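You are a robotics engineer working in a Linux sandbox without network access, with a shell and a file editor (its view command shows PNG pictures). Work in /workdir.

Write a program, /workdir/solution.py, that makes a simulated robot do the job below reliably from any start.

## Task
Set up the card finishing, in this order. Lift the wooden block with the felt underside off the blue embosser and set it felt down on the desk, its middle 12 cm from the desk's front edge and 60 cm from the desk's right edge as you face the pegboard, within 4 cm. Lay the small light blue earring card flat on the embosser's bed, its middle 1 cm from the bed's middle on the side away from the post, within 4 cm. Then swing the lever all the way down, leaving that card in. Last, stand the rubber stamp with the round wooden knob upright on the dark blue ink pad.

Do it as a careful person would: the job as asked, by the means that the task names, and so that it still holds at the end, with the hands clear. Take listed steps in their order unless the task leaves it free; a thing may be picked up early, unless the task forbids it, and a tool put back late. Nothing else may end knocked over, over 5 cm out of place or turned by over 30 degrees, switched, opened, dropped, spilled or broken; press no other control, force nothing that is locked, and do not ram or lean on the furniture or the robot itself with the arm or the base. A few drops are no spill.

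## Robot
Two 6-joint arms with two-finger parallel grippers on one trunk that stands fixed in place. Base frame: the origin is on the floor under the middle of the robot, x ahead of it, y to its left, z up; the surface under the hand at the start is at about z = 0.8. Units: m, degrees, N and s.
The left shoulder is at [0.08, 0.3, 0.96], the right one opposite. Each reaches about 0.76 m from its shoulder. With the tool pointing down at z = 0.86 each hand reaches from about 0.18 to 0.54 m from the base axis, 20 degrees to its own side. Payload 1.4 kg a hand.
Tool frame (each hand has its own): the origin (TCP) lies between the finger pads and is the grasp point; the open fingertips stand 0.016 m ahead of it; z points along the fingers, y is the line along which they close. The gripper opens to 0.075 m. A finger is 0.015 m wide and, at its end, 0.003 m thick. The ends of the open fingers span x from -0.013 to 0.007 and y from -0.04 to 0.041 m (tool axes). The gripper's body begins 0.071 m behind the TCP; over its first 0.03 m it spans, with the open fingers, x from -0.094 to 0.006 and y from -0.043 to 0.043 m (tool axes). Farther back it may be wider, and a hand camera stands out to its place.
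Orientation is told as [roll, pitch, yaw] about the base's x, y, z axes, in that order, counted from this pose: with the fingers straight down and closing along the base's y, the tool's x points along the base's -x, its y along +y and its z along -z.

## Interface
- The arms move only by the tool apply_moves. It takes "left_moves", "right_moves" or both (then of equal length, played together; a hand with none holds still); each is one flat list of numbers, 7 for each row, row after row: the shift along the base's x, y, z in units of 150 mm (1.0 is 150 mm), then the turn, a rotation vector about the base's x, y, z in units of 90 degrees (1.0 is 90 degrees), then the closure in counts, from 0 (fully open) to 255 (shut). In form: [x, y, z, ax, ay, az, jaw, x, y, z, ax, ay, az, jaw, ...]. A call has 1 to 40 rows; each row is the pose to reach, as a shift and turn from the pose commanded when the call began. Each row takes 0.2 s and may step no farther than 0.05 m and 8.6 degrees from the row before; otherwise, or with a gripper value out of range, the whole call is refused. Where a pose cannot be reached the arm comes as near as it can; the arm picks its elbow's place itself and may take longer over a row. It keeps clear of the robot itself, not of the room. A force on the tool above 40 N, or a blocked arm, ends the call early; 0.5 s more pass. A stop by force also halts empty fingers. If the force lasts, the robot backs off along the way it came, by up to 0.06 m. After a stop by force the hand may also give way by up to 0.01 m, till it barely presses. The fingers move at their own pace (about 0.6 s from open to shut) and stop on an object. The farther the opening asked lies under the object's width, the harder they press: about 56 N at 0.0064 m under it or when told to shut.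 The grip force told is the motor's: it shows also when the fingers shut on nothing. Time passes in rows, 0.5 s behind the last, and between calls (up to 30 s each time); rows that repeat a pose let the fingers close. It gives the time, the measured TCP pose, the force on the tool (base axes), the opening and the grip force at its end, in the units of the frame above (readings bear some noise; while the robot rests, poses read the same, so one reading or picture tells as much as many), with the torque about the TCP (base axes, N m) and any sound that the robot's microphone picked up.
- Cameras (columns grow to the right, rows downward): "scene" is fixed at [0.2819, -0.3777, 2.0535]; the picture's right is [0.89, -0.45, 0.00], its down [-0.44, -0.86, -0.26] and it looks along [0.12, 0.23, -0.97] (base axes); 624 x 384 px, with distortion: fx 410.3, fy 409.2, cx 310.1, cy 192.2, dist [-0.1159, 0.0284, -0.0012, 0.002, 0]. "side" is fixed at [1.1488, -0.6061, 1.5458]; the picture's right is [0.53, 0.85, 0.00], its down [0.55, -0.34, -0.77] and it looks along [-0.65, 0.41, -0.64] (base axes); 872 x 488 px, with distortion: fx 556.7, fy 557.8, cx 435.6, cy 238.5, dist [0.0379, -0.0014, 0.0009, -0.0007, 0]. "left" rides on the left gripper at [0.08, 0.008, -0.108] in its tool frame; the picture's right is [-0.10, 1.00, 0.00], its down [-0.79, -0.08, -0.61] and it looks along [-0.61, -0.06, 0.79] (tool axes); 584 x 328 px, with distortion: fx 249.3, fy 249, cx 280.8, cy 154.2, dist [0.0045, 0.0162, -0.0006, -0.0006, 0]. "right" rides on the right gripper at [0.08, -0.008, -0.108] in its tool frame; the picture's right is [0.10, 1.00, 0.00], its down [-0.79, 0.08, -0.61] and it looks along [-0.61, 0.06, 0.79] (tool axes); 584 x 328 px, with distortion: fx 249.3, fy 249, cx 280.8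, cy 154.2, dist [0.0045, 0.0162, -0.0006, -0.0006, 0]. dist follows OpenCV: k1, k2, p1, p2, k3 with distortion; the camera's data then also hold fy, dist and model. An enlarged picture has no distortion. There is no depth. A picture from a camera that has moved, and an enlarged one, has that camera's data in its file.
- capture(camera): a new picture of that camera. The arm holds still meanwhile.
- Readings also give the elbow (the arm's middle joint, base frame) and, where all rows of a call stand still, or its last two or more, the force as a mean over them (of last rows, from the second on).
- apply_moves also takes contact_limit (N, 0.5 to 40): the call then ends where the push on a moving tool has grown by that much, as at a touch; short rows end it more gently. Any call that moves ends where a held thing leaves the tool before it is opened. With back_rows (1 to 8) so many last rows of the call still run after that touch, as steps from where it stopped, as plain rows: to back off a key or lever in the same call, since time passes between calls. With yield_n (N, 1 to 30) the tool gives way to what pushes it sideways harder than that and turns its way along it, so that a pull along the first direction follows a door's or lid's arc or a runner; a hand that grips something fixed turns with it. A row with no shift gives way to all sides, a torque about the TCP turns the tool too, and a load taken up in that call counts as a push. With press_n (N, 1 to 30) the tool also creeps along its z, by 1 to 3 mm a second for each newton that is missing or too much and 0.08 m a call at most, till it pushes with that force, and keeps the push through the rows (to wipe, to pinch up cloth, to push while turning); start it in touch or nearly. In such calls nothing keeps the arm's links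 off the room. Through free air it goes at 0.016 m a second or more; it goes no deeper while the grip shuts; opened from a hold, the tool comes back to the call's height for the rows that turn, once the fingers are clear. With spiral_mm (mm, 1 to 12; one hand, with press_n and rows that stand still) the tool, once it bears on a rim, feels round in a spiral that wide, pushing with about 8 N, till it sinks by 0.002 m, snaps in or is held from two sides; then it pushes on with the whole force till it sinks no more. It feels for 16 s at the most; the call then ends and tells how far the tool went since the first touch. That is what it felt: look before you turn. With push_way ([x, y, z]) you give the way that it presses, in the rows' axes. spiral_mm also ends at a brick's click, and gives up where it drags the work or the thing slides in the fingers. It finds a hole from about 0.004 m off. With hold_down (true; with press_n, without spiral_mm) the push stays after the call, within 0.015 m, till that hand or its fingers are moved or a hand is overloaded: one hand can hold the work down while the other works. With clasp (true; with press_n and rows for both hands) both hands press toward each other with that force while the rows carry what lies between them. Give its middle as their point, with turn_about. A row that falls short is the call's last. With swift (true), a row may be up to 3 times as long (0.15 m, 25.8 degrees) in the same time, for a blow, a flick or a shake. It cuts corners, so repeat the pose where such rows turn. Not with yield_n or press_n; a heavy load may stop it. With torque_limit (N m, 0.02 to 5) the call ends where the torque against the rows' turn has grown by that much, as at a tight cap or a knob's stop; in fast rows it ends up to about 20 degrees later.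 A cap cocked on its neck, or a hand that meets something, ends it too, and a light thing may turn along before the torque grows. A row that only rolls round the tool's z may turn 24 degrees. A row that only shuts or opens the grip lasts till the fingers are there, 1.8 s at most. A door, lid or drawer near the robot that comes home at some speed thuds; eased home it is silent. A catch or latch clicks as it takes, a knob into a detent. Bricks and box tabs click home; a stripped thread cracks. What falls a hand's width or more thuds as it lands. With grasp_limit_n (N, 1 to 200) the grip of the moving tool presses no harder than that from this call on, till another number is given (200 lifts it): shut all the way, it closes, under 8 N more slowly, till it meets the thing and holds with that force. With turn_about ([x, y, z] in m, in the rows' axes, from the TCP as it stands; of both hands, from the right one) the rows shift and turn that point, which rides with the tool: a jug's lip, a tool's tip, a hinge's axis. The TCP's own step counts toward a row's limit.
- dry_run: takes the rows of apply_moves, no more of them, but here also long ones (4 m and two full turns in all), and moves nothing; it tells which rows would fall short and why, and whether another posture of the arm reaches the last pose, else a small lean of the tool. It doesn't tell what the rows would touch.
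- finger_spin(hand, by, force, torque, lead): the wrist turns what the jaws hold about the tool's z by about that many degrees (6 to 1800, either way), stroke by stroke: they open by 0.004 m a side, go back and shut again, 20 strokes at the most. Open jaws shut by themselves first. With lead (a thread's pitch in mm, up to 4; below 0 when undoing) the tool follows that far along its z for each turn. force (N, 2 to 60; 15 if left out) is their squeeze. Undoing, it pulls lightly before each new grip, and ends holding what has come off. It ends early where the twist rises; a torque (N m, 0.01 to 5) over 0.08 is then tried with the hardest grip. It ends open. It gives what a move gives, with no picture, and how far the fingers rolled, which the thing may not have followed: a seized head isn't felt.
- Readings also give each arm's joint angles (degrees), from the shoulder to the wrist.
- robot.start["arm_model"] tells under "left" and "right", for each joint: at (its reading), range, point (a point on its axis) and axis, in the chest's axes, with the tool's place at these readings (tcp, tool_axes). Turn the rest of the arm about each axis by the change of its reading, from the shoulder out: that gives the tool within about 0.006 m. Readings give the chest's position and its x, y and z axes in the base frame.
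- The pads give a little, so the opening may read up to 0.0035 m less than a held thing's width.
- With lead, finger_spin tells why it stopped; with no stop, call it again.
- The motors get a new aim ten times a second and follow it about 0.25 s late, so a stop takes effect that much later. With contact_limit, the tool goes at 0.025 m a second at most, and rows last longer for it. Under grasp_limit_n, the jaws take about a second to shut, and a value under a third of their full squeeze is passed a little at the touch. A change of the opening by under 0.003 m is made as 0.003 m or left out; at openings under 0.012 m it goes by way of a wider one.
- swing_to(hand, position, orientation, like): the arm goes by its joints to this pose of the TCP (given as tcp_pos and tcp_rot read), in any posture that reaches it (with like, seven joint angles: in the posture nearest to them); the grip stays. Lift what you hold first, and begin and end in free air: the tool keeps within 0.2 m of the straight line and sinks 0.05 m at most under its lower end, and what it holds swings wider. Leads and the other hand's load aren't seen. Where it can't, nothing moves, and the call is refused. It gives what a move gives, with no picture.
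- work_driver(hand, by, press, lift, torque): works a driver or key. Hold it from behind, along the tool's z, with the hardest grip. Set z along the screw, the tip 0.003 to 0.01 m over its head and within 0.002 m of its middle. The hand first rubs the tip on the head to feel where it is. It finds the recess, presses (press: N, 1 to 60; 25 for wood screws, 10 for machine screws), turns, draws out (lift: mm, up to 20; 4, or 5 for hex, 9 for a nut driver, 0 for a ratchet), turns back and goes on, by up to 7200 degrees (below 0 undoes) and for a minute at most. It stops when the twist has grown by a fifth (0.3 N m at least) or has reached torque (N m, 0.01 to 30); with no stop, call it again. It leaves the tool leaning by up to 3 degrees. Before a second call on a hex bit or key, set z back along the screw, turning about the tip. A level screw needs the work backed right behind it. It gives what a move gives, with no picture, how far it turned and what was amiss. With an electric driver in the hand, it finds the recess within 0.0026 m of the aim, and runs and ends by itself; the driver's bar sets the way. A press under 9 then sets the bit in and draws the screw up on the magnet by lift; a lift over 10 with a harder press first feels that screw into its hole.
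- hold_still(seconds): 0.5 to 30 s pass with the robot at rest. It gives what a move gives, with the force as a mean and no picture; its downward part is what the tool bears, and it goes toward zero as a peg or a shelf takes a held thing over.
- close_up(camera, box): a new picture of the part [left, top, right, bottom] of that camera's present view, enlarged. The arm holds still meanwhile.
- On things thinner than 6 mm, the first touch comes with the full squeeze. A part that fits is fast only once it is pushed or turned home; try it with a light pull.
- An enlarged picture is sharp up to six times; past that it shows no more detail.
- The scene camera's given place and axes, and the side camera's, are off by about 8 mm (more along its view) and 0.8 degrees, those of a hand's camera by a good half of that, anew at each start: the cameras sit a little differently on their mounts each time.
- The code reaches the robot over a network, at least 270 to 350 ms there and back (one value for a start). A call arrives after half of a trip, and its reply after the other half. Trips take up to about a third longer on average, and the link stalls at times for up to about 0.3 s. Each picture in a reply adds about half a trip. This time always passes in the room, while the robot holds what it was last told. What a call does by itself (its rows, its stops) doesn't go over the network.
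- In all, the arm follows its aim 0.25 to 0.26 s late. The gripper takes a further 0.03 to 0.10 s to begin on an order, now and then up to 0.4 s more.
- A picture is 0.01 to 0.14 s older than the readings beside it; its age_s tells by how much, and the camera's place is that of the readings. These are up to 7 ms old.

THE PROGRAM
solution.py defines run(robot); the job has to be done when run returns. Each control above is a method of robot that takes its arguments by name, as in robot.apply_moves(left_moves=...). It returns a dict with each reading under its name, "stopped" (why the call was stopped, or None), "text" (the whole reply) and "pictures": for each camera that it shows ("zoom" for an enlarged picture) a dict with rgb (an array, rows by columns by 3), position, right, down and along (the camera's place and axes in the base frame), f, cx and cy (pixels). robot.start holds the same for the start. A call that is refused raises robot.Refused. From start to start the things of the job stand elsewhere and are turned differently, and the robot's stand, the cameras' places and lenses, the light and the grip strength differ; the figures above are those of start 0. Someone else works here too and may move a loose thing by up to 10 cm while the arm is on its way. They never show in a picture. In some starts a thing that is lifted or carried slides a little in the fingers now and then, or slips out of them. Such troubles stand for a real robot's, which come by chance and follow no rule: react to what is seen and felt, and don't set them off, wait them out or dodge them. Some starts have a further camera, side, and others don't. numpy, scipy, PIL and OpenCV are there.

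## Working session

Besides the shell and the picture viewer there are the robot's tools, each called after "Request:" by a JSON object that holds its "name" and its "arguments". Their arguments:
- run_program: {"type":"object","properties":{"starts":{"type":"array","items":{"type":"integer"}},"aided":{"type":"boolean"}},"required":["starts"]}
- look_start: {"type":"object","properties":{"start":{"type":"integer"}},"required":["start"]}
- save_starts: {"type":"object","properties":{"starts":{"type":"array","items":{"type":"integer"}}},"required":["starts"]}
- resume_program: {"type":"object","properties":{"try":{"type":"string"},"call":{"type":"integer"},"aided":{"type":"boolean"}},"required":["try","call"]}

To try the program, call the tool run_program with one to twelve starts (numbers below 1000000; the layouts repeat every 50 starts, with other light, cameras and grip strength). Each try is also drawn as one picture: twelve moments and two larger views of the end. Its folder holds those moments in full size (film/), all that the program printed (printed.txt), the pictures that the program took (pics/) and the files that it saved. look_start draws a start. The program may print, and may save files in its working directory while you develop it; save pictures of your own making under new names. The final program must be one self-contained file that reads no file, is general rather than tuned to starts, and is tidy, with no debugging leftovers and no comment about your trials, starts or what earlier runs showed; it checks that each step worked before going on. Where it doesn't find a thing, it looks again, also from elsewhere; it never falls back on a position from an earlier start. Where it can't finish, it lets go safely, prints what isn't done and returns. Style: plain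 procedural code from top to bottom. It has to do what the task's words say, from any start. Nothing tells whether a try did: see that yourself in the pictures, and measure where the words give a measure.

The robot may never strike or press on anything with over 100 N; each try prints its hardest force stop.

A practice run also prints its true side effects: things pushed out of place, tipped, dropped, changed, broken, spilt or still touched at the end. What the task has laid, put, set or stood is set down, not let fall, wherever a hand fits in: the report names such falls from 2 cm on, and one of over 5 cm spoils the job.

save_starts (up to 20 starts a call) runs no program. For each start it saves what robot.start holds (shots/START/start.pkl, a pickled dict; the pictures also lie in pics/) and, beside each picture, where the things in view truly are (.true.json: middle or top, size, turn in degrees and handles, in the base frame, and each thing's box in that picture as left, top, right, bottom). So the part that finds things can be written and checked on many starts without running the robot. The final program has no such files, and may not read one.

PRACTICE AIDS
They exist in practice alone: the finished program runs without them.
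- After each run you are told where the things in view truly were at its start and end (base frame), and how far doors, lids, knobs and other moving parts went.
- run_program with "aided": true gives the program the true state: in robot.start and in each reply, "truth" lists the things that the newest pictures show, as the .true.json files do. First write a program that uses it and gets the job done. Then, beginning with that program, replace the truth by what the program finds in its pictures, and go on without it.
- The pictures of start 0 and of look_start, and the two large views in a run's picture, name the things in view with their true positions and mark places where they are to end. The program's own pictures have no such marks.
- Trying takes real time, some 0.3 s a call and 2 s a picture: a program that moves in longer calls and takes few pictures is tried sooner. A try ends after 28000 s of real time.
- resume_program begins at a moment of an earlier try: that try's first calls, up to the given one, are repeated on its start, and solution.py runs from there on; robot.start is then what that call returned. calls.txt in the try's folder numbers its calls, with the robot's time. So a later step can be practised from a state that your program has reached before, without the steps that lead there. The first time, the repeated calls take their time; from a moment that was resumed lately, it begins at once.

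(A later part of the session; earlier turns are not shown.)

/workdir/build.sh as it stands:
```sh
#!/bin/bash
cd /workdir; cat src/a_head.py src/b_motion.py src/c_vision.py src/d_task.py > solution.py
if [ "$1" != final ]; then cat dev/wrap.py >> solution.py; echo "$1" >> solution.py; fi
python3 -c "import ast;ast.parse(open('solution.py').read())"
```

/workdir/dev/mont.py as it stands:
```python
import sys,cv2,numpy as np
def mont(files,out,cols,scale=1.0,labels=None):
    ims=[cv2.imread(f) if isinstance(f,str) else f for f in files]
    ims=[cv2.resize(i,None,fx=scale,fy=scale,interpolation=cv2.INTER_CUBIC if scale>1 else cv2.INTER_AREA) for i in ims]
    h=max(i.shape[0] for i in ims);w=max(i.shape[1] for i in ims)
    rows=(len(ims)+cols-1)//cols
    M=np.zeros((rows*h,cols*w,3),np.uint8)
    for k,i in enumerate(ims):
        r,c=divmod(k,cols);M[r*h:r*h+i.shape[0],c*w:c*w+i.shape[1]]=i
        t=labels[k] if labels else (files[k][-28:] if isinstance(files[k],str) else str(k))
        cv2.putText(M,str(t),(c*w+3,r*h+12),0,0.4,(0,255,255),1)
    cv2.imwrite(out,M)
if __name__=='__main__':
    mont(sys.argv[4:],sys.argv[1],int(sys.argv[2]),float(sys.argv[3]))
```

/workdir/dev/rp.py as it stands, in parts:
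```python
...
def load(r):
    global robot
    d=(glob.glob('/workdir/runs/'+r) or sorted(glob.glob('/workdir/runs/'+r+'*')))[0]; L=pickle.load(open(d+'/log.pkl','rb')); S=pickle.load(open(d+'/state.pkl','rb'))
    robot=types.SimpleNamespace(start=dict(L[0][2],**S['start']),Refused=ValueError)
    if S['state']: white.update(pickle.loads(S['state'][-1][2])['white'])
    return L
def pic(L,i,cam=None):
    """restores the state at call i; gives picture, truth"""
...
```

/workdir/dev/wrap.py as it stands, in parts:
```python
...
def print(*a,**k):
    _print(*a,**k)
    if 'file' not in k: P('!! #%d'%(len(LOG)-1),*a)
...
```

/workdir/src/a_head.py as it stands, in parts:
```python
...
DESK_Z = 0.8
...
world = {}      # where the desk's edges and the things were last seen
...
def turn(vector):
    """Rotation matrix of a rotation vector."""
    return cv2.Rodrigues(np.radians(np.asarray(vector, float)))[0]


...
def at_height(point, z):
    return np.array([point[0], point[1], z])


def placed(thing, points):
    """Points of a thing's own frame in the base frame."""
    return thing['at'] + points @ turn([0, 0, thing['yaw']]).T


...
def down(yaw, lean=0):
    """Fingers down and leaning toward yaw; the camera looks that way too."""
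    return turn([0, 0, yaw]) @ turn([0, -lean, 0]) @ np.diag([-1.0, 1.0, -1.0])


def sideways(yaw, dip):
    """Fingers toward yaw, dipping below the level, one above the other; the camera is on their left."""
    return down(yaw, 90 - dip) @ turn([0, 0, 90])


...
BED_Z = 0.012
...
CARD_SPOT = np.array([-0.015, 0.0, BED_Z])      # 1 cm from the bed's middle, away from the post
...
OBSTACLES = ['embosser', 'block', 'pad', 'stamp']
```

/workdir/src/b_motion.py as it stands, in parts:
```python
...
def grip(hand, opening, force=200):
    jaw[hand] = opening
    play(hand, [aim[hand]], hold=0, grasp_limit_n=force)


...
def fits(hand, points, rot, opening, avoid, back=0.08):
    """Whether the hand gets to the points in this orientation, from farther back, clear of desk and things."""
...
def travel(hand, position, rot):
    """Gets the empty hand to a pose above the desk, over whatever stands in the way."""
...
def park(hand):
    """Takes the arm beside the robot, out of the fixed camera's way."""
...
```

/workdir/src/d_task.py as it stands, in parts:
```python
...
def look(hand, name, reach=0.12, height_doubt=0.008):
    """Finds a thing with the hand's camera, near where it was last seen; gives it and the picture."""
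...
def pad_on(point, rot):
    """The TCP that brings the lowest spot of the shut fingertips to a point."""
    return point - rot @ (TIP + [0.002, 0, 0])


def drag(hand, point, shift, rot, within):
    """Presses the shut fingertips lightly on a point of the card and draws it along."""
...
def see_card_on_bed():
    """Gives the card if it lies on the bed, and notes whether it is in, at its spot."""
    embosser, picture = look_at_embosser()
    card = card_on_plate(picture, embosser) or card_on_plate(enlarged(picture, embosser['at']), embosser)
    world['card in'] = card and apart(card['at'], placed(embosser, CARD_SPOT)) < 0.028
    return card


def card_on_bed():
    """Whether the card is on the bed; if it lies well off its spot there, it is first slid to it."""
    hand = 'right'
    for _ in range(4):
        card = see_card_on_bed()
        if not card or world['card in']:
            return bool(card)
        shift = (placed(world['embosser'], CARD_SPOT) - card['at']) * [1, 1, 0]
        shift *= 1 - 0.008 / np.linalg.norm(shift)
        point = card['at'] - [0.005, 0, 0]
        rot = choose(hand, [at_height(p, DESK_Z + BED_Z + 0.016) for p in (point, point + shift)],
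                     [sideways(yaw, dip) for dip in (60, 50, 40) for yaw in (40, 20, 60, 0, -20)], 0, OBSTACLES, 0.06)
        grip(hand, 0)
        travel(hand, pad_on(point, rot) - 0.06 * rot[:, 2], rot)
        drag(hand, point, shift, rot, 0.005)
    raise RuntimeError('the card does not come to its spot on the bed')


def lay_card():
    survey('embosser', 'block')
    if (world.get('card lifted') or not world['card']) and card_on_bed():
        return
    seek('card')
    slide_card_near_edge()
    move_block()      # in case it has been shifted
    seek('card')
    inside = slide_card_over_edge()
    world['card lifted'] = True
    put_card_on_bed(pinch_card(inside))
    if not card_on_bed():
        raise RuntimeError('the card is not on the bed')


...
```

```bash
cd /workdir && sed -n 520,700p src/d_task.py; cat dev/nf.py; cat dev/off.txt; cat dev/res.sh; cat dev/wrap.py
```

```text
def leave_lever(hand):
    clear = placed(world['embosser'], RIDGE)[2] + 0.05
    reset_aim(hand)
    with contextlib.suppress(RuntimeError):      # the robot stops once if it took the handle for a held thing
        rise(hand, clear)
    rise(hand, clear)


def swing_lever():
    """Two fingertips astride the handle's ridge push nearly straight down, so the embosser can't slide."""
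    if not world['card in']:
        lay_card()
    survey('embosser')
    hand = 'left' if world['embosser']['at'][1] > 0.025 else 'right'
    grip(hand, ASTRIDE)
    try:
        press_lever(hand, seat_fingers(hand))
    finally:
        leave_lever(hand)
    park('left')
    see_card_on_bed()
    if not world['card in']:
        raise RuntimeError('the card has been shifted')


# ---------------------------------------------------------------- the stamp

KNOB_Z, PAD_Z = 0.061, 0.015


def stamp_grasp(stamp):
    """A pose to take the knob in, from which the hand can also line the stamp up with the pad."""
    knob, over_pad = stamp['at'] + KNOB_Z * UP, at_height(known('pad')['at'], DESK_Z + PAD_Z + KNOB_Z)
    twist = half_turn(world['pad']['yaw'] - stamp['yaw'])
    middle = (bearing('left', knob) + bearing('left', over_pad) - twist) / 2
    for lean, change in itertools.product(range(10, 55, 8), (0, 20, -20, 40, -40)):
        rot = down(middle + change, lean)
        if (fits('left', [knob], rot, 0.055, ['embosser'])
                and fits('left', [over_pad], turn([0, 0, twist]) @ rot, 0.055, ['embosser'])):
            return knob, rot
    raise RuntimeError('no way to carry the stamp to the pad')


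def see_stamp_and_pad(hand, stamp):
    """Finds both in one picture, the stamp near where it should be; either may come out as None."""
    picture = capture(hand)
    world['stamp'] = stamp
    return (locate(unhidden(picture, 'stamp'), 'stamp', stamp['at'], 0.03),
            locate(unhidden(picture, 'pad'), 'pad', world['pad']['at'], 0.12))


def stamp_on_pad(hand):
    stamp, pad = see_stamp_and_pad(hand, world['stamp'])
    return stamp and pad and all(np.abs((stamp['at'] - pad['at']) @ turn([0, 0, pad['yaw']]))[:2] < (0.018, 0.014))


def carry_stamp(hand):
    """Brings the held stamp over the pad, upright and in line with it; gives the pose that stands it there."""
    (here, rot), stamp, pad = pose(hand), world['stamp'], world['pad']
    foot, yaw = rot.T @ (stamp['at'] - here), stamp['yaw']
    height = here[2] + 0.013 + PAD_Z * (apart(stamp['at'], pad['at']) > 0.03)
    move(hand, at_height(here, height), rot, step=0.008)
    for _ in range(5):
        twist = half_turn(pad['yaw'] - yaw)
        via = way_round(pose(hand)[0], at_height(pad['at'], height), ['embosser'], 0.04)
        if apart(via, pad['at']) > 0.05:
            move(hand, via, turn([0, 0, twist / 2]) @ rot, step=0.02)
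        rot, yaw = turn([0, 0, twist]) @ rot, yaw + twist
        short = 0.045 * rot[:, 2]      # from so much short of the pad, the camera sees both its ends
        move(hand, at_height(pad['at'] - short - rot @ foot, height), rot, step=0.02, within=0.004)
        here = pose(hand)[0]
        stamp, pad = see_stamp_and_pad(hand, dict(at=here + rot @ foot, yaw=yaw))
        world['pad'] = pad
        known('pad')
        leaning = False
        if stamp:      # it may have slid in the fingers; a small lean rights itself when they open
            lean = np.r_[pad['tilt'] - stamp['tilt'], 0]
            leaning = (stamp['agree'] > 0.85 and np.linalg.norm(lean) > 10
                       and in_reach(hand, here + short * [1, 1, 0], turn(lean) @ rot))
            rot = turn(lean * leaning) @ rot
            foot, yaw = rot.T @ (stamp['at'] - here), stamp['yaw']
        if apart(here + rot @ foot, pad['at'] - short) < 0.015 and not leaning:
            return pad['at'] + PAD_Z * UP - rot @ foot, rot
    raise RuntimeError('the stamp does not line up with the pad')


def put_stamp_on_pad(hand, position, rot):
    take(hand, 'stamp', position, rot, 0.029)
    target, rot = carry_stamp(hand)
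    move(hand, at_height(target, pose(hand)[0][2]), rot, step=0.008, within=0.003)
    set_down(hand, target, rot)
    release(hand, 0.055)
    rise(hand, pose(hand)[0][2] + 0.045)
    world['stamp'] = dict(at=world['pad']['at'] + PAD_Z * UP, yaw=world['pad']['yaw'])


def stand_stamp():
    hand = 'left'
    survey('embosser', 'stamp')
    if unmoved('stamp'):
        return
    seek('pad')
    grip(hand, 0.055)
    position, rot = close_in(hand, 'stamp', stamp_grasp)
    if not (apart(world['stamp']['at'], world['pad']['at']) < 0.04 and stamp_on_pad(hand)):
        put_stamp_on_pad(hand, position, rot)
        if not stamp_on_pad(hand):
            raise RuntimeError('the stamp does not stand on the pad')
    survey('stamp')
    stood['stamp'] = world['stamp']['at']


# ---------------------------------------------------------------- the job

def let_go():
    """After trouble: puts back what a hand still holds, and takes the hands up."""
    for hand in ('left', 'right'):
        try:
            reset_aim(hand)
            if hand in origin:
                position, rot = origin[hand]
                move(hand, at_height(position, max(position[2], pose(hand)[0][2])), rot, step=0.02)
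                set_down(hand, position, rot)
        except (RuntimeError, robot.Refused) as trouble:
            print(f'While letting go: {trouble}')
        try:
            if now[hand + '_finger_gap'] > 0.012 or hand in origin:
                release(hand, min(now[hand + '_finger_gap'] + 0.025, OPEN))
            rise(hand, DESK_Z + 0.13)
        except (RuntimeError, robot.Refused) as trouble:
            print(f'While letting go: {trouble}')


def succeeds(step, attempts):
    for _ in range(attempts):
        try:
            step()
            return True
        except (RuntimeError, robot.Refused) as trouble:
            print(f'{step.__name__}: {trouble}')
            let_go()
    return False


def set_up(given):
    global robot
    robot = given
    for state in (now, aim, jaw, origin, white, mount, world, stood):
        state.clear()
    now.update(robot.start)
    for hand in ('left', 'right'):
        aim[hand], jaw[hand] = pose(hand), OPEN
    for camera, picture in robot.start['pictures'].items():
        white[camera] = desk_colour(picture['rgb'])
        read_colours(picture, camera)


def run(given):
    set_up(given)
    steps = [(look_round, 'find the things'), (get_card_ready, "slide the card to the desk's edge"),
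             (move_block, 'set the block on the desk'), (lay_card, 'lay the card on the bed'),
             (swing_lever, 'swing the lever down'), (stand_stamp, 'stand the stamp on the ink pad'),
             (lay_card, 'make sure of the card'), (move_block, 'make sure of the block'),
             (stand_stamp, 'make sure of the stamp')]
    while steps and succeeds(steps[0][0], 7):
        steps.pop(0)
    succeeds(survey, 2)
    print('Not done: ' + ', '.join(words for _, words in steps) if steps else 'All done.')
exec(open('/workdir/dev/rp.py').read())
L=load('045_start56'); pic(L,142)
for ex,ey in ((.465,-.05),(.515,0),(.565,.05),(.565,-.05),(.465,.05)):
    world.clear(); world['embosser']=dict(at=np.array([ex,ey,.8]),yaw=0); world['block']=dict(at=np.array([ex-.105,ey-.25,.8]),yaw=90)
    print('embosser',ex,ey)
    for dx in (-.04,-.02,0,.02,.04):
        row=[]
        for dy in (-.055,-.035,0,.035,.055):
            spot=placed(world['embosser'],CARD_SPOT); at=spot+[dx,dy,0]; shift=spot-at
            if np.linalg.norm(shift)<.028: row.append('   .   '); continue
            shift*=1-.008/np.linalg.norm(shift); point=at-[.005,0,0]; r='  NO   '
            for dip,yaw in itertools.product((60,50,40),(40,20,60,0,-20)):
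                if fits('right',[at_height(p,DESK_Z+BED_Z+.016) for p in (point,point+shift)],sideways(yaw,dip),0,OBSTACLES,.06): r='%3d/%-3d'%(yaw,dip); break
            row.append(r)
        print('  ',dx,*row)
_put=put_card_on_bed
def put_card_on_bed(held):
    global CARD_SPOT
    keep=CARD_SPOT; y=round(given_card[1],3)
    CARD_SPOT=keep+OFF[y]
    try: _put(held)
    finally: CARD_SPOT=keep
_su=set_up
def set_up(g):
    global given_card
    _su(g); given_card=TR['earring card']['centre']
OFF={-0.075:[0,.042,0],-0.2:[-.035,0,0],-0.202:[0,-.042,0],-0.076:[.03,-.035,0],-0.292:[-.035,.035,0],-0.07:[-.03,-.04,0]}
#!/bin/bash
# res.sh RUN STEP 'code' : builds a program that resumes RUN_start* at the first start of STEP; prints the call numbers
cd /workdir; ./build.sh "$(cat dev/x.py 2>/dev/null)
RESUME=('$1','$2','''$3''')"
for d in runs/$1*; do echo "$(basename $d) $(grep -m1 "== $2 " $d/log.txt) offset $(( $(wc -l < $d/calls.txt) - $(python3 -c "import pickle;print(len(pickle.load(open('$d/log.pkl','rb')))-1)") ))"; done


# ================= dev wrapper
import functools, pickle, time, traceback, os
np.set_printoptions(precision=4, suppress=True, linewidth=220)
LOG=[]; TR={}; _f=open('log.txt','w'); STATE=[]
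def P(*a): print(*a,file=_f,flush=True)
NAMES={'card':'earring card','block':'felt wiping block','pad':'ink pad','stamp':'rubber stamp','embosser':'card embosser'}
def mm(v): return '['+' '.join('%.0f'%(x*1e3) for x in v)+']'
def tru(n):
    t=TR.get(NAMES[n]); return '' if not t else '%s%s y%.0f t%s'%(n,mm(t['centre']),t['yaw'],t.get('tilt'))
_call=call
def call(control,**k):
    o=_call(control,**k); TR.update({t['name']:t for t in o.get('truth') or []})
    LOG.append((control,k,o))
    if o.get('stopped'): P('#%d STOPPED'%(len(LOG)-1),o['stopped'])
    if 'pictures' in o and o['pictures']: k['tag']=CUR[0]; k['mount']=dict(mount); k['world']={a:(dict(b) if isinstance(b,dict) else b) for a,b in world.items() if a!='scene'}
    return o
CUR=['']
def _wrap(name,after,before=None):
    f=globals()[name]
    @functools.wraps(f)
    def g(*a,**k):
        if before: before(*a,**k)
        r=f(*a,**k)
        if after: after(r,*a,**k)
        return r
    globals()[name]=g
def _mv(r,hand,position,rot,*a,**k):
    p,R=pose(hand); P(' #%d move'%(len(LOG)-1),mm(position),'err',mm(p-position),'%.0f'%np.linalg.norm(turn_vector(R@rot.T)),'*' if k.get('within') else '', tru(HELD[0]) if HELD[0] and now[hand+'_gripper_force']>4 else '')
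HELD=['']
def _loc(r,picture,name,near,*a,**k):
    t=TR.get(NAMES[name]); e=''
    if t and r: e='err '+mm(r['at']-np.r_[t['centre'][:2],t['foot_top_z'][0]])+' yaw %.0f'%half_turn(r['yaw']-t['yaw']-(90 if name in('card','embosser') else 0))
    if picture['camera']!='scene' or not r or r['agree']<.7 or (t and apart(r['at'],t['centre'])>.035): P(' #%d %s sees %s'%(len(LOG)-1,picture['camera'],name),'NONE' if not r else '%s y%.0f tilt %.0f %.0f a%.2f v%.2f %s'%(mm(r['at']),r['yaw'],*r['tilt'],r['agree'],r['visible'],e))
    LOG[-1][1].setdefault('found',[]).append((name,r and dict(r),np.array(near)))
def _step(n):
    def b(*a,**k):
        CUR[0]=n; P('== %s #%d t=%.0f'%(n,len(LOG)-1,now['clock']),*[x for x in a if np.isscalar(x)]); HELD[0]={'move_block':'block','pinch_card':'card','put_card_on_bed':'card','stand_stamp':'stamp'}.get(n,'')
        STATE.append((n,len(LOG)-1,pickle.dumps(dict(clock=now['clock'],aim=aim,jaw=jaw,origin=origin,stood=stood,white=white,mount=mount,world={a:b for a,b in world.items() if a!='scene'},args=a))))
    return b
_wrap('move',_mv); _wrap('locate',_loc)
_wrap('grip',lambda r,h,o,*a,**k:P(' #%d grip %.3f ->'%(len(LOG)-1,o),now[h+'_finger_gap'],now[h+'_gripper_force'],tru(HELD[0]) if HELD[0] else ''))
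_wrap('drag',lambda r,h,p,s,*a:P(' #%d drag'%(len(LOG)-1),mm(p),mm(s),tru('card')))
_wrap('travel',lambda r,h,p,R:P(' #%d travel'%(len(LOG)-1),h,mm(p),'err',mm(pose(h)[0]-p),'q',np.round(joints(h)).astype(int)))
def levlog(h):
    t=TR.get('embosser lever',{}); return '| #%d true %s %s F %s dq %s g %.1f %.0f'%(len(LOG)-1,t.get('now'),mm(t.get('pivot',[0,0])[:2]),np.round(now[h+'_contact_force']).astype(int),np.round(solve(h,*aim[h])[0]-joints(h)).astype(int)[[3,4,5]],now[h+'_finger_gap']*1e3,now[h+'_gripper_force'])
_wrap('stroke',lambda r,h,*a:P('   push',mm(fingertip(h)),'ang %.1f slid %.1f'%(r[0],r[1]*1e3),levlog(h)))
_wrap('press_lever',lambda r,*a:P('   REACHED',r))
_wrap('card_on_plate',lambda r,p,e:P(' #%d card on plate'%(len(LOG)-1),r and (mm(r['at']-placed(e,CARD_SPOT)),r['yaw']),tru('card'),tru('embosser')))
_print=print
def print(*a,**k):
    _print(*a,**k)
    if 'file' not in k: P('!! #%d'%(len(LOG)-1),*a)
for n in [n for n in ('look_round','get_card_ready','lay_card','card_on_bed','move_block','slide_card_near_edge','slide_card_over_edge','pinch_card','put_card_on_bed','swing_lever','stand_stamp','let_go','nudge_card','raise_stamp') if n in globals()]: _wrap(n,None,_step(n))
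_run=run
def run(given):
    LOG.append(('start',{},given.start)); TR.update({t['name']:t for t in given.start.get('truth') or []})
    try:
        if 'RESUME' in globals():
            src,n,steps=RESUME; global robot; import glob
            Ds=[pickle.load(open(f,'rb')) for f in glob.glob('/workdir/runs/%s*/state.pkl'%src)]
            C=[(D,pickle.loads(x[2])) for D in Ds for x in D['state'] if x[0]==n]
            D,s=min(C,key=lambda c:abs(c[1].get('clock',0)-given.start['clock']) if 'clock' in c[1] else np.abs(np.subtract(c[1]['world']['embosser']['at'][:2],(TR.get('card embosser') or TR.get('embosser lever'))['centre'][:2])).sum())
            robot=given; now.update(given.start)
            for k in('arm_model','chest position','chest axes'): given.start[k]=D['start'][k]
            for k in('aim','jaw','origin','stood','white','mount','world'): globals()[k].update(s.get(k,{}))
            ARGS=s['args']; exec(steps,globals(),{'ARGS':ARGS})
        elif 'ONLY' in globals():
            set_up(given); exec(ONLY,globals())
        else: _run(given)
    except Exception: P(traceback.format_exc()[-600:]); print('FAILED')
    finally:
        P('END t=%.0f'%now['clock'],*[tru(n) for n in NAMES])
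        pickle.dump(dict(state=STATE,start={k:given.start[k] for k in('arm_model','chest position','chest axes')}),open('state.pkl','wb'))
        for c,k,o in LOG:
            for p in (o.get('pictures') or {}).values(): p['rgb']=cv2.imencode('.png',p['rgb'])[1]
        pickle.dump(LOG,open('log.pkl','wb'))
```

```bash
cd /workdir && cat src/c_vision.py
```

```text
# ---------------------------------------------------------------- pictures

def project(picture, points):
    """Pixels of points in the base frame; far outside the picture where they can't be seen."""
    axes = np.array([picture['right'], picture['down'], picture['along']])
    local = (points - np.array(picture['position'])) @ axes.T
    depth = np.maximum(local[..., 2], 1e-3)
    x, y = np.clip(local[..., 0] / depth, -2, 2), np.clip(local[..., 1] / depth, -2, 2)
    k1, k2, p1, p2, k3 = picture.get('dist', np.zeros(5))
    r2 = x * x + y * y
    radial = np.where(r2 < 2.2, 1 + r2 * (k1 + r2 * (k2 + r2 * k3)), 3)
    u = x * radial + 2 * p1 * x * y + p2 * (r2 + 2 * x * x)
    v = y * radial + 2 * p2 * x * y + p1 * (r2 + 2 * y * y)
    return np.stack([picture['f'] * u + picture['cx'],
                     picture.get('fy', picture['f']) * v + picture['cy']], axis=-1)


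def sample(image, pixels):
    return cv2.remap(image, pixels.astype(np.float32), None, cv2.INTER_LINEAR)


def fill(shape, outlines):
    """Mask of the convex hulls of some sets of pixels."""
    mask = np.zeros(shape[:2], np.uint8)
    for pixels in outlines:
        hull = cv2.convexHull(np.round(pixels * 16).astype(np.int32))
        cv2.fillConvexPoly(mask, hull, 1, shift=4)
    return mask


def ramp(value, zero, one):
    return np.clip((value - zero) / (one - zero), 0, 1)


def desk_colour(rgb):
    """The desk is the brightest large area of a picture."""
    image = cv2.GaussianBlur(rgb.astype(np.float32), (0, 0), 1.0)
    grey = image.mean(axis=2)
    bright = grey >= np.percentile(grey, 75)
    usable = (grey > 0.75 * np.percentile(grey, 85)) & (image.max(axis=2) < 250)
    colour = np.median(np.log(image[usable if usable.sum() > 500 else bright] + 8), axis=0)
    return colour - colour.mean() + np.log(np.median(grey[bright]) + 8)


def finger_parts(hand, sections):
    """The two fingers as they stand now, in the tool frame."""
    half = max(now[hand + '_finger_gap'], 0) / 2
    return [np.array([(x, side * (half + y), z) for z, back, thickness in sections
                      for x in (0.006, back) for y in (0, thickness)]) for side in (-1, 1)]


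def measure_mount(picture, hand):
    """Where the hand's camera really sits, from where it sees the two fingertips."""
    grid = np.array(list(itertools.product(np.arange(-22, 22.5, 0.5), repeat=2)))
    position, rot = pose(hand)
    shifts = []
    for finger in finger_parts(hand, FINGER[:2]):
        points, normals, _ = outline_points(picture, [('black', finger)], lambda p: position + p @ rot.T)
        pixels = project(picture, position + points @ rot.T)
        near_tip = pixels[:, 1] < pixels[:, 1].min() + 22
        pixels, normals = pixels[near_tip] + grid[:, None], 1.5 * normals[near_tip]
        contrast = sample(picture['tone'], pixels + normals) / (sample(picture['tone'], pixels - normals) + 0.1)
        score = np.tanh(np.log(contrast.mean(axis=2) + 0.01) / 0.25).mean(axis=1)
        if score.max() < 0.5:
            return None
        shifts.append(grid[score.argmax()])
    if np.abs(shifts[0] - shifts[1]).max() > 12:
        return None
    tips = position + np.array([part.mean(axis=0) for part in finger_parts(hand, FINGER[:2])]) @ rot.T
    target = project(picture, tips) + shifts
    return least_squares(lambda d: np.r_[(project(picture, tips - rot @ d) - target).ravel(), d / 0.006],
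                         np.zeros(3), x_scale=0.001).x


def read_colours(picture, camera):
    """Adds to a picture how well each pixel matches each colour, and which pixels show the room."""
    picture = dict(picture, camera=camera)
    image = cv2.GaussianBlur(picture['rgb'].astype(np.float32), (0, 0), 0.9)
    red, green, blue = np.moveaxis(np.log(image + 8) - white[camera].astype(np.float32), 2, 0)
    light = picture['light'] = (red + green + blue) / 3
    picture['tone'] = np.sqrt(image)
    bluish = ramp(blue - red, -0.08, 0.25) * ramp(blue - red, 1.0, 0.8) * (image[..., 0] < 248)
    picture['light blue'] = bluish * ramp(light, -1.5, -1.2)
    picture['blue'] = np.maximum(ramp(blue - red, -0.05, 0.08) * ramp(light, -0.25, -0.5),
                                 0.7 * ramp(blue - red, -0.3, -0.15) * ramp(light, -0.9, -1.2))
    picture['dark blue'] = bluish * ramp(light, -0.2, -0.5) * ramp(blue - green, 0.06, 0.18)
    picture['wood'] = (ramp(red - blue, 0.15, 0.38) * ramp(green - blue, 0.06, 0.17)
                       * ramp(red - green - 0.16 * (red - blue), -0.02, 0.02))
    picture['black'] = ramp(light, -0.6, -1.0) * ramp(green - red, 0.12, 0.04) * ramp(red - blue, 0.4, 0.25)
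    picture['free'] = np.ones(light.shape, np.float32)
    if camera in ('left', 'right'):
        if mount.get(camera) is None and now[camera + '_finger_gap'] > 0.03 and 'dist' in picture:
            mount[camera] = measure_mount(picture, camera)
        picture['tcp'], rot = pose(camera)
        if mount.get(camera) is not None:
            picture['position'] = picture['position'] + rot @ mount[camera]
        fingers = fill(light.shape, [project(picture, picture['tcp'] + part @ rot.T)
                                     for part in finger_parts(camera, FINGER)])
        fingers[int(picture['cy'] + 0.33 * picture['f']):] = 1      # the gripper's body
        picture['free'] -= cv2.dilate(fingers, np.ones((9, 9), np.uint8))
    return picture


def top_view(picture, image, xs, ys, z):
    """An image as seen from above on the level z; rows go along x and columns along y."""
    x, y = np.meshgrid(xs, ys, indexing='ij')
    return sample(image, project(picture, np.dstack([x, y, np.full(x.shape, z)])))


def search(picture, name, near, reach, yaws):
    """Best place and turn of a thing's outline around a point, and its score from 0 to 1."""
    colour = SHAPES[name][0][0]
    parts = [points for part_colour, points in SHAPES[name] if part_colour == colour]
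    cell, eye = 0.002, np.array(picture['position'])
    level = near[2] + parts[0][:, 2].max()
    templates = []
    for yaw in yaws:
        rays = [near + points @ turn([0, 0, yaw]).T - eye for points in parts]
        templates.append([(eye + ray * ((level - eye[2]) / np.minimum(ray[:, 2:], -0.02)) - near)[:, 1::-1] / cell
                          for ray in rays])
    half = int(min(max(np.abs(part).max() for template in templates for part in template), 90)) + 6
    steps = (np.ones(2) * reach / cell).astype(int)
    xs, ys = (near[i] + cell * np.arange(-half - steps[i], half + steps[i] + 1) for i in (0, 1))
    match = np.maximum(picture[colour], picture['wood'] * 0.8 * (name == 'embosser'))
    view = top_view(picture, (match - 0.5) * picture['free'], xs, ys, level)
    best = (-1, near, 0)
    for yaw, template in zip(yaws, templates):
        inside = fill((2 * half + 1,) * 2, [part + half for part in template])
        ring = cv2.dilate(inside, np.ones((9, 9), np.uint8)) - inside
        kernel = (inside / inside.sum() - ring / max(ring.sum(), 1)).astype(np.float32)
        _, score, _, (column, row) = cv2.minMaxLoc(cv2.matchTemplate(view, kernel, cv2.TM_CCORR))
        if score > best[0]:
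            best = (score, near + cell * np.array([row - steps[0], column - steps[1], 0]), yaw)
    return best


def outline_points(picture, parts, place):
    """Points along the visible outline of the parts: in the thing's frame, their outward ways, their colours."""
    hulls = []
    for _, points in parts:
        pixels = project(picture, place(points)).astype(np.float32)
        order = cv2.convexHull(pixels, returnPoints=False).ravel()
        hulls.append((points[order], pixels[order]))
    points, normals, colours = [], [], []
    for index, (corners, pixels) in enumerate(hulls):
        sides = np.roll(pixels, -1, axis=0) - pixels
        lengths = np.linalg.norm(sides, axis=1)
        ends = np.cumsum(lengths)
        for distance in (np.arange(64) + 0.5) / 64 * ends[-1]:
            i = np.searchsorted(ends, distance)
            share = 1 - (ends[i] - distance) / lengths[i]
            pixel = tuple(map(float, pixels[i] + share * sides[i]))
            if all(cv2.pointPolygonTest(other, pixel, True) < -2 for _, other in hulls[index + 1:]) and all(
                    cv2.pointPolygonTest(other, pixel, True) < -2
                    for (colour, _), (_, other) in zip(parts, hulls[:index]) if colour == parts[index][0]):
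                points.append(corners[i] + share * (corners[(i + 1) % len(corners)] - corners[i]))
                normals.append(np.array([sides[i, 1], -sides[i, 0]]) / lengths[i])
                colours.append(parts[index][0])
    return np.array(points), np.array(normals), np.array(colours)


def fit(picture, parts, start, yaw, height_doubt, slack):
    """Fits a thing's outline to the picture's edges.

    A hand's camera is also allowed a tilt about the tool, so that the result is
    the thing's true offset from the tool, added to the tool's reading.
    """
    centre = picture.get('tcp', start)
    doubt = np.array([1, 1, height_doubt, 90, 3.5, 3.5, 0.6] if 'tcp' in picture
                     else [1, 1, 1e-4, 90, 0.01, 0.01, 1.0])
    first = np.r_[start, yaw, 0, 0, 0]

    def place(points, state):
        return centre + (state[:3] + points @ turn([0, 0, state[3]]).T - centre) @ turn([*state[4:6], 0]).T

    state = first
    per_metre = picture['f'] / np.linalg.norm(start - picture['position'])
    for window in [w for w in (0.03, 0.02, 0.014, 0.009, 0.006, 0.004, 0.0025, 0.0025) if w <= slack]:
        points, normals, colours = outline_points(picture, parts, lambda p: place(p, state))
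        pixels = project(picture, place(points, state))
        span = max(3, int(window * per_metre))
        steps = np.arange(-span - 3, span + 4)
        across = pixels[:, None] + steps[:, None] * normals[:, None]
        tone = sample(picture['tone'], across)
        match = sum(sample(picture[c], across) * (colours == c)[:, None] for c in set(colours))
        free = sample(picture['free'], across)
        drop = np.clip(match[:, :-6] - match[:, 6:], 0, 1) * (free[:, :-6] * free[:, 6:] > 0.99)
        edge = np.linalg.norm(tone[:, 4:-2] - tone[:, 2:-4], axis=2)
        strength = drop * np.sqrt(edge) * np.exp(-0.5 * (steps[3:-3] / span) ** 2)
        peak = strength.argmax(axis=1)
        good = drop[np.arange(len(peak)), peak] > 0.3
        if good.sum() < 12:
            return None
        weight = edge ** 3 * (np.abs(np.arange(2 * span + 1) - peak[:, None]) <= 2) + 1e-9
        edges = pixels + normals * ((weight * steps[3:-3]).sum(axis=1) / weight.sum(axis=1))[:, None]

        def misses(trial):
            return ((project(picture, place(points, trial)) - edges) * normals).sum(axis=1)[good] + trial[6]

        def cost(trial):
            miss = misses(trial) / (span / 3)
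            return np.r_[0.6 * np.sign(miss) * np.sqrt(np.log1p(miss ** 2)), (trial - first) / doubt]

        state = least_squares(cost, state, x_scale=[1e-3] * 3 + [1] * 4, max_nfev=12).x
    agreeing = np.sum(np.abs(misses(state)) < max(1.5, 0.0012 * per_metre))
    visible = max(np.sum(free[:, span + 3] > 0.99), 1)
    return dict(at=state[:3], yaw=state[3], tilt=state[4:6],
                agree=agreeing / visible, visible=visible / len(points))


def best_of(fits):
    return max(filter(None, fits), key=lambda found: found['agree'] ** 2 * found['visible'], default=None)


def locate(picture, name, near, reach, height_doubt=0.008):
    """The thing's place ('at', under its middle) and 'yaw' in a picture, or None."""
    yaws = np.arange(-40, 41, 5) if name == 'embosser' else np.arange(-90, 90, 7.5)
    score, start, yaw = search(picture, name, np.asarray(near, float), reach, yaws)
    if apart(start, near) > 0.02:
        score, start, yaw = search(picture, name, start, 0.02, yaws)
    starts = [(start, yaw)] if score > 0.25 else []
    if starts and name in ('card', 'pad'):      # nearly square, so a quarter turn may look as good at first
        starts += [(start, yaw + 90), search(picture, name, start, 0.03, yaw + np.arange(75, 106, 7.5))[1:]]
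    if world.get(name) and apart(world[name]['at'], near) < 0.01:
        starts.append((near, world[name]['yaw']))
    slacks = (0.009, 0.03) if name == 'embosser' and 'tcp' in picture else (0.009,)
    fits = [fit(picture, SHAPES[name], *start, height_doubt, slack) for start in starts for slack in slacks]
    return best_of(found for found in fits if found and found['agree'] > 0.55 and found['visible'] > 0.4)


def locate_tilted(picture, name, near):
    """Finds a thing close to a hand that leans much more than its readings tell."""
    fits = []
    for tilt in itertools.product((-5, 0, 5), repeat=2):
        found = locate(levelled(picture, tilt), name, near, 0.05)
        if found:
            fits.append(dict(found, tilt=found['tilt'] + tilt))
    return best_of(fits)


def without(picture, *names):
    """The picture with some known things masked out."""
    outlines = [project(picture, placed(world[name], 1.1 * rounded_box(np.subtract(high, low), np.add(low, high) / 2)))
                for name in names if world.get(name) for low, high in BOXES[name]]
    return dict(picture, free=picture['free'] * (1 - fill(picture['free'].shape, outlines)))


def unhidden(picture, name):
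    """The picture without what may hide a thing or be taken for it."""
    if name == 'pad':
        wood = cv2.dilate((picture['wood'] > 0.5).astype(np.uint8), np.ones((3, 3), np.uint8))
        picture = dict(picture, free=picture['free'] * (1 - wood))
    return without(picture, *{'card': ['embosser', 'pad'], 'pad': ['embosser'], 'stamp': ['block']}.get(name, []))


def levelled(picture, tilt):
    """A hand's picture with a tilt about the tool taken out."""
    back = turn([*tilt, 0]).T
    return dict(picture, position=picture['tcp'] + back @ (picture['position'] - picture['tcp']),
                **{axis: back @ picture[axis] for axis in ('right', 'down', 'along')})


def card_on_plate(picture, embosser):
    """The card as a sharp light rectangle on the embosser's glossy plate, or None."""
    picture, steps = levelled(picture, embosser['tilt']), np.arange(-0.12, 0.12, 0.001)
    best = (0.55, None)
    for yaw in range(0, 180, 5):
        grid = placed(embosser, BED_Z * UP) + steps[:, None, None] * heading(yaw) + steps[:, None] * heading(yaw + 90)
        pixels = project(picture, grid)
        light, score = sample(picture['light'], pixels), 0
        for axis, half, side in ((0, 30, (45, 1)), (1, 22, (1, 60))):
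            rise = cv2.blur(np.tanh((np.roll(light, -2, axis) - np.roll(light, 2, axis)) / 0.2), side)
            score = score + (np.roll(rise, half, axis) - np.roll(rise, -half, axis)) / 4
        score *= cv2.blur(sample(picture['light blue'], pixels), (45, 60)) > 0.3
        score *= np.abs((grid - embosser['at']) @ turn([0, 0, embosser['yaw']])).max(axis=2) < 0.06
        if score.max() > best[0]:
            best = (score.max(), dict(at=grid.reshape(-1, 3)[score.argmax()], yaw=yaw))
    return best[1]


def desk_edge(picture, start, way, length, reach):
    """The desk's straight edge near a line, which has the desk on its left.

    Gives a point of the edge and its direction, or None.
    """
    along, across = np.arange(0, length, 0.004), np.arange(-reach, reach, 0.001)
    inward = np.cross(UP, way)
    pixels = project(picture, start + along[:, None, None] * way + across[:, None] * inward)
    light, free = sample(picture['light'], pixels), sample(picture['free'], pixels) > 0.99
    rise = np.zeros(light.shape)
    rise[:, 4:-4] = np.tanh((light[:, 8:] - light[:, :-8]) / 0.7) * (free[:, 8:] & free[:, :-8])
    rise *= np.roll(light, -8, axis=1) > -0.9
    rows, best = np.arange(len(along))[:, None], (0, None)
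    for slope in np.arange(-0.1, 0.1, 0.002 / length):
        columns = np.arange(len(across)) + np.round(slope * (along - length / 2) / 0.001).astype(int)[:, None]
        columns = columns.clip(0, len(across) - 1)
        total = rise[rows, columns].sum(axis=0)
        if total.max() > best[0]:
            best = (total.max(), columns[:, total.argmax()])
    if best[0] < 12:
        return None
    columns = (best[1][:, None] + np.arange(-5, 6)).clip(1, len(across) - 2)
    shine = np.exp(light)
    steepness = np.maximum(shine[rows, columns + 1] - shine[rows, columns - 1], 1e-6) ** 3
    offsets = (steepness * across[columns]).sum(axis=1) / steepness.sum(axis=1)
    good = rise[rows[:, 0], best[1]] > 0.4
    middle = along[good].mean()
    offset, slope = least_squares(lambda line: (line[0] + line[1] * (along - middle) - offsets)[good],
                                  [np.median(offsets[good]), 0], loss='soft_l1', f_scale=0.001).x
    return start + middle * way + offset * inward, (way + slope * inward) / np.hypot(1, slope)
```

```bash
cd /workdir && cat dev/rp.py | head -30; cat > dev/nf.py <<'EOF'
exec(open('/workdir/dev/rp.py').read())
L=load('045_start56'); pic(L,142)
def sw(yaw,dip,side): return down(side*yaw,90-dip)@turn([0,0,90*side])
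for ex,ey in ((.465,-.05),(.515,0),(.565,.05),(.565,-.05),(.465,.05)):
    world.clear(); world['embosser']=dict(at=np.array([ex,ey,.8]),yaw=0); world['block']=dict(at=np.array([ex-.105,ey-.25,.8]),yaw=90)
    print('embosser',ex,ey)
    for dx in (-.04,-.02,0,.02,.04):
        row=[]
        for dy in (-.055,-.035,0,.035,.055):
            spot=placed(world['embosser'],CARD_SPOT); at=spot+[dx,dy,0]; shift=spot-at
            if np.linalg.norm(shift)<.028: row.append('     .     '); continue
            shift*=1-.008/np.linalg.norm(shift); r='    NO     '
            for off,(hand,side),dip,yaw in itertools.product((.005,.015),(('right',1),('left',-1)),(60,50,40,30),(40,20,60,0,-20)):
                point=at-[off,0,0]
                if fits(hand,[at_height(p,DESK_Z+BED_Z+.016) for p in (point,point+shift)],sw(yaw,dip,side),0,OBSTACLES,.06): r='%s%3d/%2d/%2d '%(hand[0],yaw,dip,off*1e3); break
            row.append(r)
        print('  %5.2f'%dx,*row)
EOF
time python3 dev/nf.py
```

```text
# replay helpers
import sys; sys.path.insert(0,'/workdir/dev')
for f in ('a_head','b_motion','c_vision','d_task'): exec(open(f'/workdir/src/{f}.py').read())
import pickle,time,glob,types
from mont import mont
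np.set_printoptions(precision=3,suppress=True,linewidth=200)
NAMES={'card':'earring card','block':'felt wiping block','pad':'ink pad','stamp':'rubber stamp','embosser':'card embosser'}
def mm(v): return '['+' '.join('%.0f'%(x*1e3) for x in v)+']'
def true_pose(T,n):
    if n=='embosser' and NAMES[n] not in T: t=T['embosser bed']; return np.r_[t['top'][:2],.8]+[.005,0,0],0
    t=T[NAMES[n]]; return np.r_[t['centre'][:2],t['foot_top_z'][0]], t['yaw']+(90 if n in('card','embosser') else 0)
def load(r):
    global robot
    d=(glob.glob('/workdir/runs/'+r) or sorted(glob.glob('/workdir/runs/'+r+'*')))[0]; L=pickle.load(open(d+'/log.pkl','rb')); S=pickle.load(open(d+'/state.pkl','rb'))
    robot=types.SimpleNamespace(start=dict(L[0][2],**S['start']),Refused=ValueError)
    if S['state']: white.update(pickle.loads(S['state'][-1][2])['white'])
    return L
def pic(L,i,cam=None):
    """restores the state at call i; gives picture, truth"""
    T={}
    for n,k,o in L[:i+1]:
        now.update(o); T.update({t['name']:t for t in o.get('truth') or []})
    n,k,o=L[i]; cam=cam or list(o['pictures'])[0]
    p=dict(o['pictures'][cam]); p['rgb']=cv2.imdecode(p['rgb'],1)
    mount.clear(); mount.update(k.get('mount',{})); world.clear(); world.update(k.get('world',{}))
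    return read_colours(p,k.get('camera',cam)),T
def show(p,things=(),key=None,gamma=.7):
    im=(255*(p['rgb'][...,::-1]/255.)**gamma).astype(np.uint8) if key is None else np.dstack([(np.clip(p[key],0,1)*255).astype(np.uint8)]*3)
    im=np.ascontiguousarray(im)
    for n,r in things:
embosser 0.465 -0.05
  -0.04 r 20/50/ 5  r 20/50/ 5  r 20/50/ 5  r 20/50/ 5  r 20/50/ 5 
  -0.02 r 40/50/ 5  r 20/50/ 5       .      r 20/40/ 5  r 20/40/ 5 
   0.00 r 40/50/ 5  r 40/50/ 5       .      r 20/40/ 5  r 20/30/ 5 
   0.02 r 40/50/ 5  r 40/40/ 5       .      l 40/40/ 5  l 40/50/ 5 
   0.04 r 20/40/ 5  r 20/40/ 5      NO      l 20/40/ 5  l 20/40/ 5 
embosser 0.515 0
  -0.04 r 20/50/ 5  r 20/50/ 5  r 20/50/ 5  r 20/50/ 5  r 20/50/ 5 
  -0.02 r 40/50/ 5  r 20/50/ 5       .      r 20/40/ 5  r 20/40/ 5 
   0.00 r 40/50/ 5  r 40/50/ 5       .      r 20/40/ 5  r 20/30/ 5 
   0.02 r 40/50/ 5  r 40/40/ 5       .      l 40/40/ 5  l 40/50/ 5 
   0.04 r 20/40/ 5  r 20/40/ 5      NO      l 20/40/ 5  l 20/40/ 5 
embosser 0.565 0.05
  -0.04 r 20/50/ 5  r 20/50/ 5  r 20/50/ 5  r 20/50/ 5  r 20/50/ 5 
  -0.02 r 40/50/ 5  r 20/50/ 5       .      r 20/40/ 5  r 20/40/ 5 
   0.00 r 40/50/ 5  r 40/50/ 5       .      r 20/40/ 5  r 20/30/ 5 
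   0.02 r 40/50/ 5  r 40/40/ 5       .      l 40/40/ 5  l 40/50/ 5 
   0.04 r 20/40/ 5  r 20/40/ 5      NO      l 20/40/ 5  l 20/40/ 5 
embosser 0.565 -0.05
  -0.04 r 20/50/ 5  r 20/50/ 5  r 20/50/ 5  r 20/50/ 5  r 20/50/ 5 
  -0.02 r 40/50/ 5  r 20/50/ 5       .      r 20/40/ 5  r 20/40/ 5 
   0.00 r 40/50/ 5  r 40/50/ 5       .      r 20/40/ 5  r 20/30/ 5 
   0.02 r 40/50/ 5  r 40/40/ 5       .      l 40/40/ 5  r  0/30/ 5 
   0.04 r 20/40/ 5  r 20/40/ 5      NO      l 20/40/ 5  l 20/40/ 5 
embosser 0.465 0.05
  -0.04 r 20/50/ 5  r 20/50/ 5  r 40/40/ 5  r 40/40/ 5  r 40/40/ 5 
  -0.02 r 40/50/ 5  r 20/50/ 5       .      r 20/40/ 5  r 40/30/ 5 
   0.00 r 40/50/ 5  r 40/50/ 5       .      r 20/40/ 5  r 20/30/ 5 
   0.02 r 40/50/ 5  r 40/40/ 5       .      l 40/40/ 5  l 40/50/ 5 
   0.04 r 20/40/ 5  r 20/40/ 5      NO      l 20/40/ 5  l 20/40/ 5 
real	0m3.348s
user	0m3.465s
sys	0m0.029s
```

```bash
cd /workdir && python3 - <<'EOF'
p='src/d_task.py'; s=open(p).read()
a=s.index('def card_on_bed():'); b=s.index('def lay_card():')
s=s[:a]+'''def nudge_card(card):
    """Slides the card on the bed toward its spot, with whichever hand gets past the post."""
    seen = world['embosser']['at']
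    shift = (placed(world['embosser'], CARD_SPOT) - card['at']) * [1, 1, 0]
    shift *= 1 - 0.008 / np.linalg.norm(shift)
    point = card['at'] - [0.005, 0, 0]
    stations = [at_height(station, DESK_Z + BED_Z + 0.016) for station in (point, point + shift)]
    for (hand, side), dip, yaw in itertools.product((('right', 1), ('left', -1)), (50, 40, 30), (40, 20, 0)):
        rot = sideways(side * yaw, dip) @ turn([0, 0, 90 * (side - 1)])
        if fits(hand, stations, rot, 0, OBSTACLES, 0.06):
            break
    else:
        raise RuntimeError('no way to get a hand to the card')
    park('left' if hand == 'right' else 'right')
    grip(hand, 0)
    travel(hand, pad_on(point, rot) - 0.06 * rot[:, 2], rot)
    drag(hand, point + look(hand, 'embosser', 0.03)[0]['at'] - seen, shift, rot, 0.005)
    park('left')


def card_on_bed():
    """Whether the card is on the bed; if it lies well off its spot there, it is first slid to it."""
    for _ in range(4):
        card = see_card_on_bed()
        if not card or world['card in']:
            return bool(card)
        nudge_card(card)
    raise RuntimeError('the card does not come to its spot on the bed')


'''+s[b:]
open(p,'w').write(s)
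EOF
cat dev/x.py 2>/dev/null; dev/res.sh 045_start card_on_bed 'P(succeeds(card_on_bed,2)); survey()'; for s in 56 58 59 61 66 67; do grep -m1 "card on plate" runs/045_start$s*/log.txt; done; ls runs | tail -8
```

```text
045_start56 == card_on_bed #137 t=315 offset 0
045_start58 == card_on_bed #152 t=340 offset 0
045_start59 == card_on_bed #120 t=278 offset 0
045_start61 == card_on_bed #152 t=353 offset 0
045_start66 == card_on_bed #123 t=286 offset 0
045_start67 == card_on_bed #133 t=300 offset 0
 #142 card on plate ('[-4 40 0]', 130) card[495 41 812] y-141 t0 embosser[515 0 821] y-90 t0
 #156 card on plate ('[-43 -4 0]', 145) card[507 -52 812] y-129 t0 embosser[565 -50 821] y-90 t0
 #124 card on plate ('[1 -44 0]', 125) card[500 -95 812] y-147 t0 embosser[515 -50 821] y-90 t0
 #156 card on plate None card[372 -606 800] y-6 t0 embosser[515 50 821] y-90 t0
 #127 card on plate ('[-44 36 0]', 40) card[407 -13 812] y-50 t0 embosser[465 -50 821] y-90 t0
 #137 card on plate ('[-29 -45 0]', 130) card[472 -46 812] y-141 t0 embosser[515 0 821] y-90 t0
044_start62
044_start66
045_start56
045_start58
045_start59
045_start61
045_start66
045_start67
```

Request:
{"name": "resume_program", "arguments": {"try": "045_start56", "call": 137, "aided": true}}

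```text
start 56: the program ran to its end; ended at 668 s after 161 calls; force stops 0; side effects: none; picture: runs/046_start56/film.png
truly, at the start (base frame, m): felt wiping block middle [0.495, -0.045, 0.829], turned -90.0 degrees; desk front top [0.43, -0.05, 0.8], turned -90.0 degrees; earring card middle [0.396, -0.075, 0.8], turned -175.0 degrees; embosser bed top [0.51, 0.0, 0.812], turned -90.0 degrees; embosser lever middle [0.534, 0.0, 0.88], turned to -0.0 degrees (shut 0.0, open 45.0); rubber stamp middle [0.537, 0.234, 0.839], turned -124.0 degrees; ink pad middle [0.354, 0.095, 0.807], turned 6.0 degrees; blue jar lid middle [0.615, 0.315, 0.867], turned -90.0 degrees; blue bead jar middle [0.615, 0.315, 0.835], turned -90.0 degrees; red jar lid middle [0.615, 0.24, 0.867], turned -90.0 degrees; red bead jar middle [0.615, 0.24, 0.835], turned -90.0 degrees; white jar lid middle [0.615, 0.39, 0.867], turned -90.0 degrees; white bead jar middle [0.615, 0.39, 0.835], turned -90.0 degrees; bangle middle [0.62, 0.48, 0.803], turned -90.0 degrees; index card middle [0.615, -0.52, 0.801], turned -90.0 degrees; card embosser middle [0.515, 0.0, 0.821], turned -90.0 degrees
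truly, at the end (base frame, m): felt wiping block middle [0.408, -0.254, 0.817], turned -90.0 degrees; desk front top [0.43, -0.05, 0.8], turned -90.0 degrees; earring card middle [0.501, 0.028, 0.812], turned -143.0 degrees; embosser bed top [0.513, 0.0, 0.812], turned -89.0 degrees; embosser lever middle [0.536, 0.001, 0.88], turned to -0.0 degrees (shut 0.0, open 45.0); rubber stamp middle [0.537, 0.234, 0.839], turned -124.0 degrees; ink pad middle [0.354, 0.095, 0.807], turned 6.0 degrees
truly, parts that move: embosser lever turns from 0 (shut) to 45 (open) degrees: -0 at the start, -0 to -0 on the way, -0 at the end; wide shallow drawer slides from 0 (shut) to 360 (open) mm: 0 at the start, 0 to 0 on the way, 0 at the end; right top drawer slides from 0 (shut) to 360 (open) mm: 0 at the start, 0 to 0 on the way, 0 at the end; tare key slides from 0 (shut) to 2 (open) mm: -0 at the start, -0 to -0 on the way, -0 at the end; right middle drawer slides from 0 (shut) to 360 (open) mm: 0 at the start, 0 to 0 on the way, 0 at the end; counter plus key slides from 0 (shut) to 2 (open) mm: -0 at the start, -0 to -0 on the way, -0 at the end; counter zero key slides from 0 (shut) to 2 (open) mm: -0 at the start, -0 to -0 on the way, -0 at the end; mirror light key slides from 0 (shut) to 2 (open) mm: -0 at the start, -0 to -0 on the way, -0 at the end
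card_on_bed: the card does not come to its spot on the bed
card_on_bed: the card does not come to its spot on the bed
```

Request:
{"name": "resume_program", "arguments": {"try": "045_start59", "call": 120, "aided": true}}

```text
start 59: the program ran to its end; ended at 406 s after 54 calls; force stops 0; side effects: none; picture: runs/047_start59/film.png
truly, at the start (base frame, m): felt wiping block middle [0.495, -0.095, 0.829], turned -90.0 degrees; desk front top [0.43, -0.1, 0.8], turned -90.0 degrees; earring card middle [0.541, -0.202, 0.8], turned 173.0 degrees; embosser bed top [0.51, -0.05, 0.812], turned -90.0 degrees; embosser lever middle [0.534, -0.05, 0.88], turned to -0.0 degrees (shut 0.0, open 45.0); rubber stamp middle [0.46, 0.168, 0.839], turned 133.0 degrees; ink pad middle [0.341, 0.008, 0.807], turned 97.0 degrees; blue jar lid middle [0.615, 0.265, 0.867], turned -90.0 degrees; white jar lid middle [0.615, 0.34, 0.867], turned -90.0 degrees; blue bead jar middle [0.615, 0.265, 0.835], turned -90.0 degrees; white bead jar middle [0.615, 0.34, 0.835], turned -90.0 degrees; red jar lid middle [0.615, 0.19, 0.867], turned -90.0 degrees; red bead jar middle [0.615, 0.19, 0.835], turned -90.0 degrees; bangle middle [0.62, 0.43, 0.803], turned -90.0 degrees; card embosser middle [0.515, -0.05, 0.821], turned -90.0 degrees; wide shallow drawer middle [0.493, -0.089, 0.698], slid to 0.0 (shut 0.0, open 0.36)
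truly, at the end (base frame, m): felt wiping block middle [0.403, -0.307, 0.817], turned -90.0 degrees; desk front top [0.43, -0.1, 0.8], turned -90.0 degrees; earring card middle [0.508, -0.072, 0.812], turned -148.0 degrees; embosser bed top [0.513, -0.045, 0.812], turned -92.0 degrees; embosser lever middle [0.537, -0.046, 0.88], turned to -0.0 degrees (shut 0.0, open 45.0); rubber stamp middle [0.46, 0.168, 0.839], turned 133.0 degrees; ink pad middle [0.341, 0.008, 0.807], turned 97.0 degrees
truly, parts that move: embosser lever turns from 0 (shut) to 45 (open) degrees: -0 at the start, -0 to -0 on the way, -0 at the end; wide shallow drawer slides from 0 (shut) to 360 (open) mm: 0 at the start, 0 to 0 on the way, 0 at the end; right top drawer slides from 0 (shut) to 360 (open) mm: 0 at the start, 0 to 0 on the way, 0 at the end; tare key slides from 0 (shut) to 2 (open) mm: -0 at the start, -0 to -0 on the way, -0 at the end; counter plus key slides from 0 (shut) to 2 (open) mm: -0 at the start, -0 to -0 on the way, -0 at the end; right middle drawer slides from 0 (shut) to 360 (open) mm: 0 at the start, 0 to 0 on the way, 0 at the end; counter zero key slides from 0 (shut) to 2 (open) mm: -0 at the start, -0 to -0 on the way, -0 at the end; mirror head turns from 0 (shut) to 35 (open) degrees: 0 at the start, 0 to 0 on the way, 0 at the end
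```

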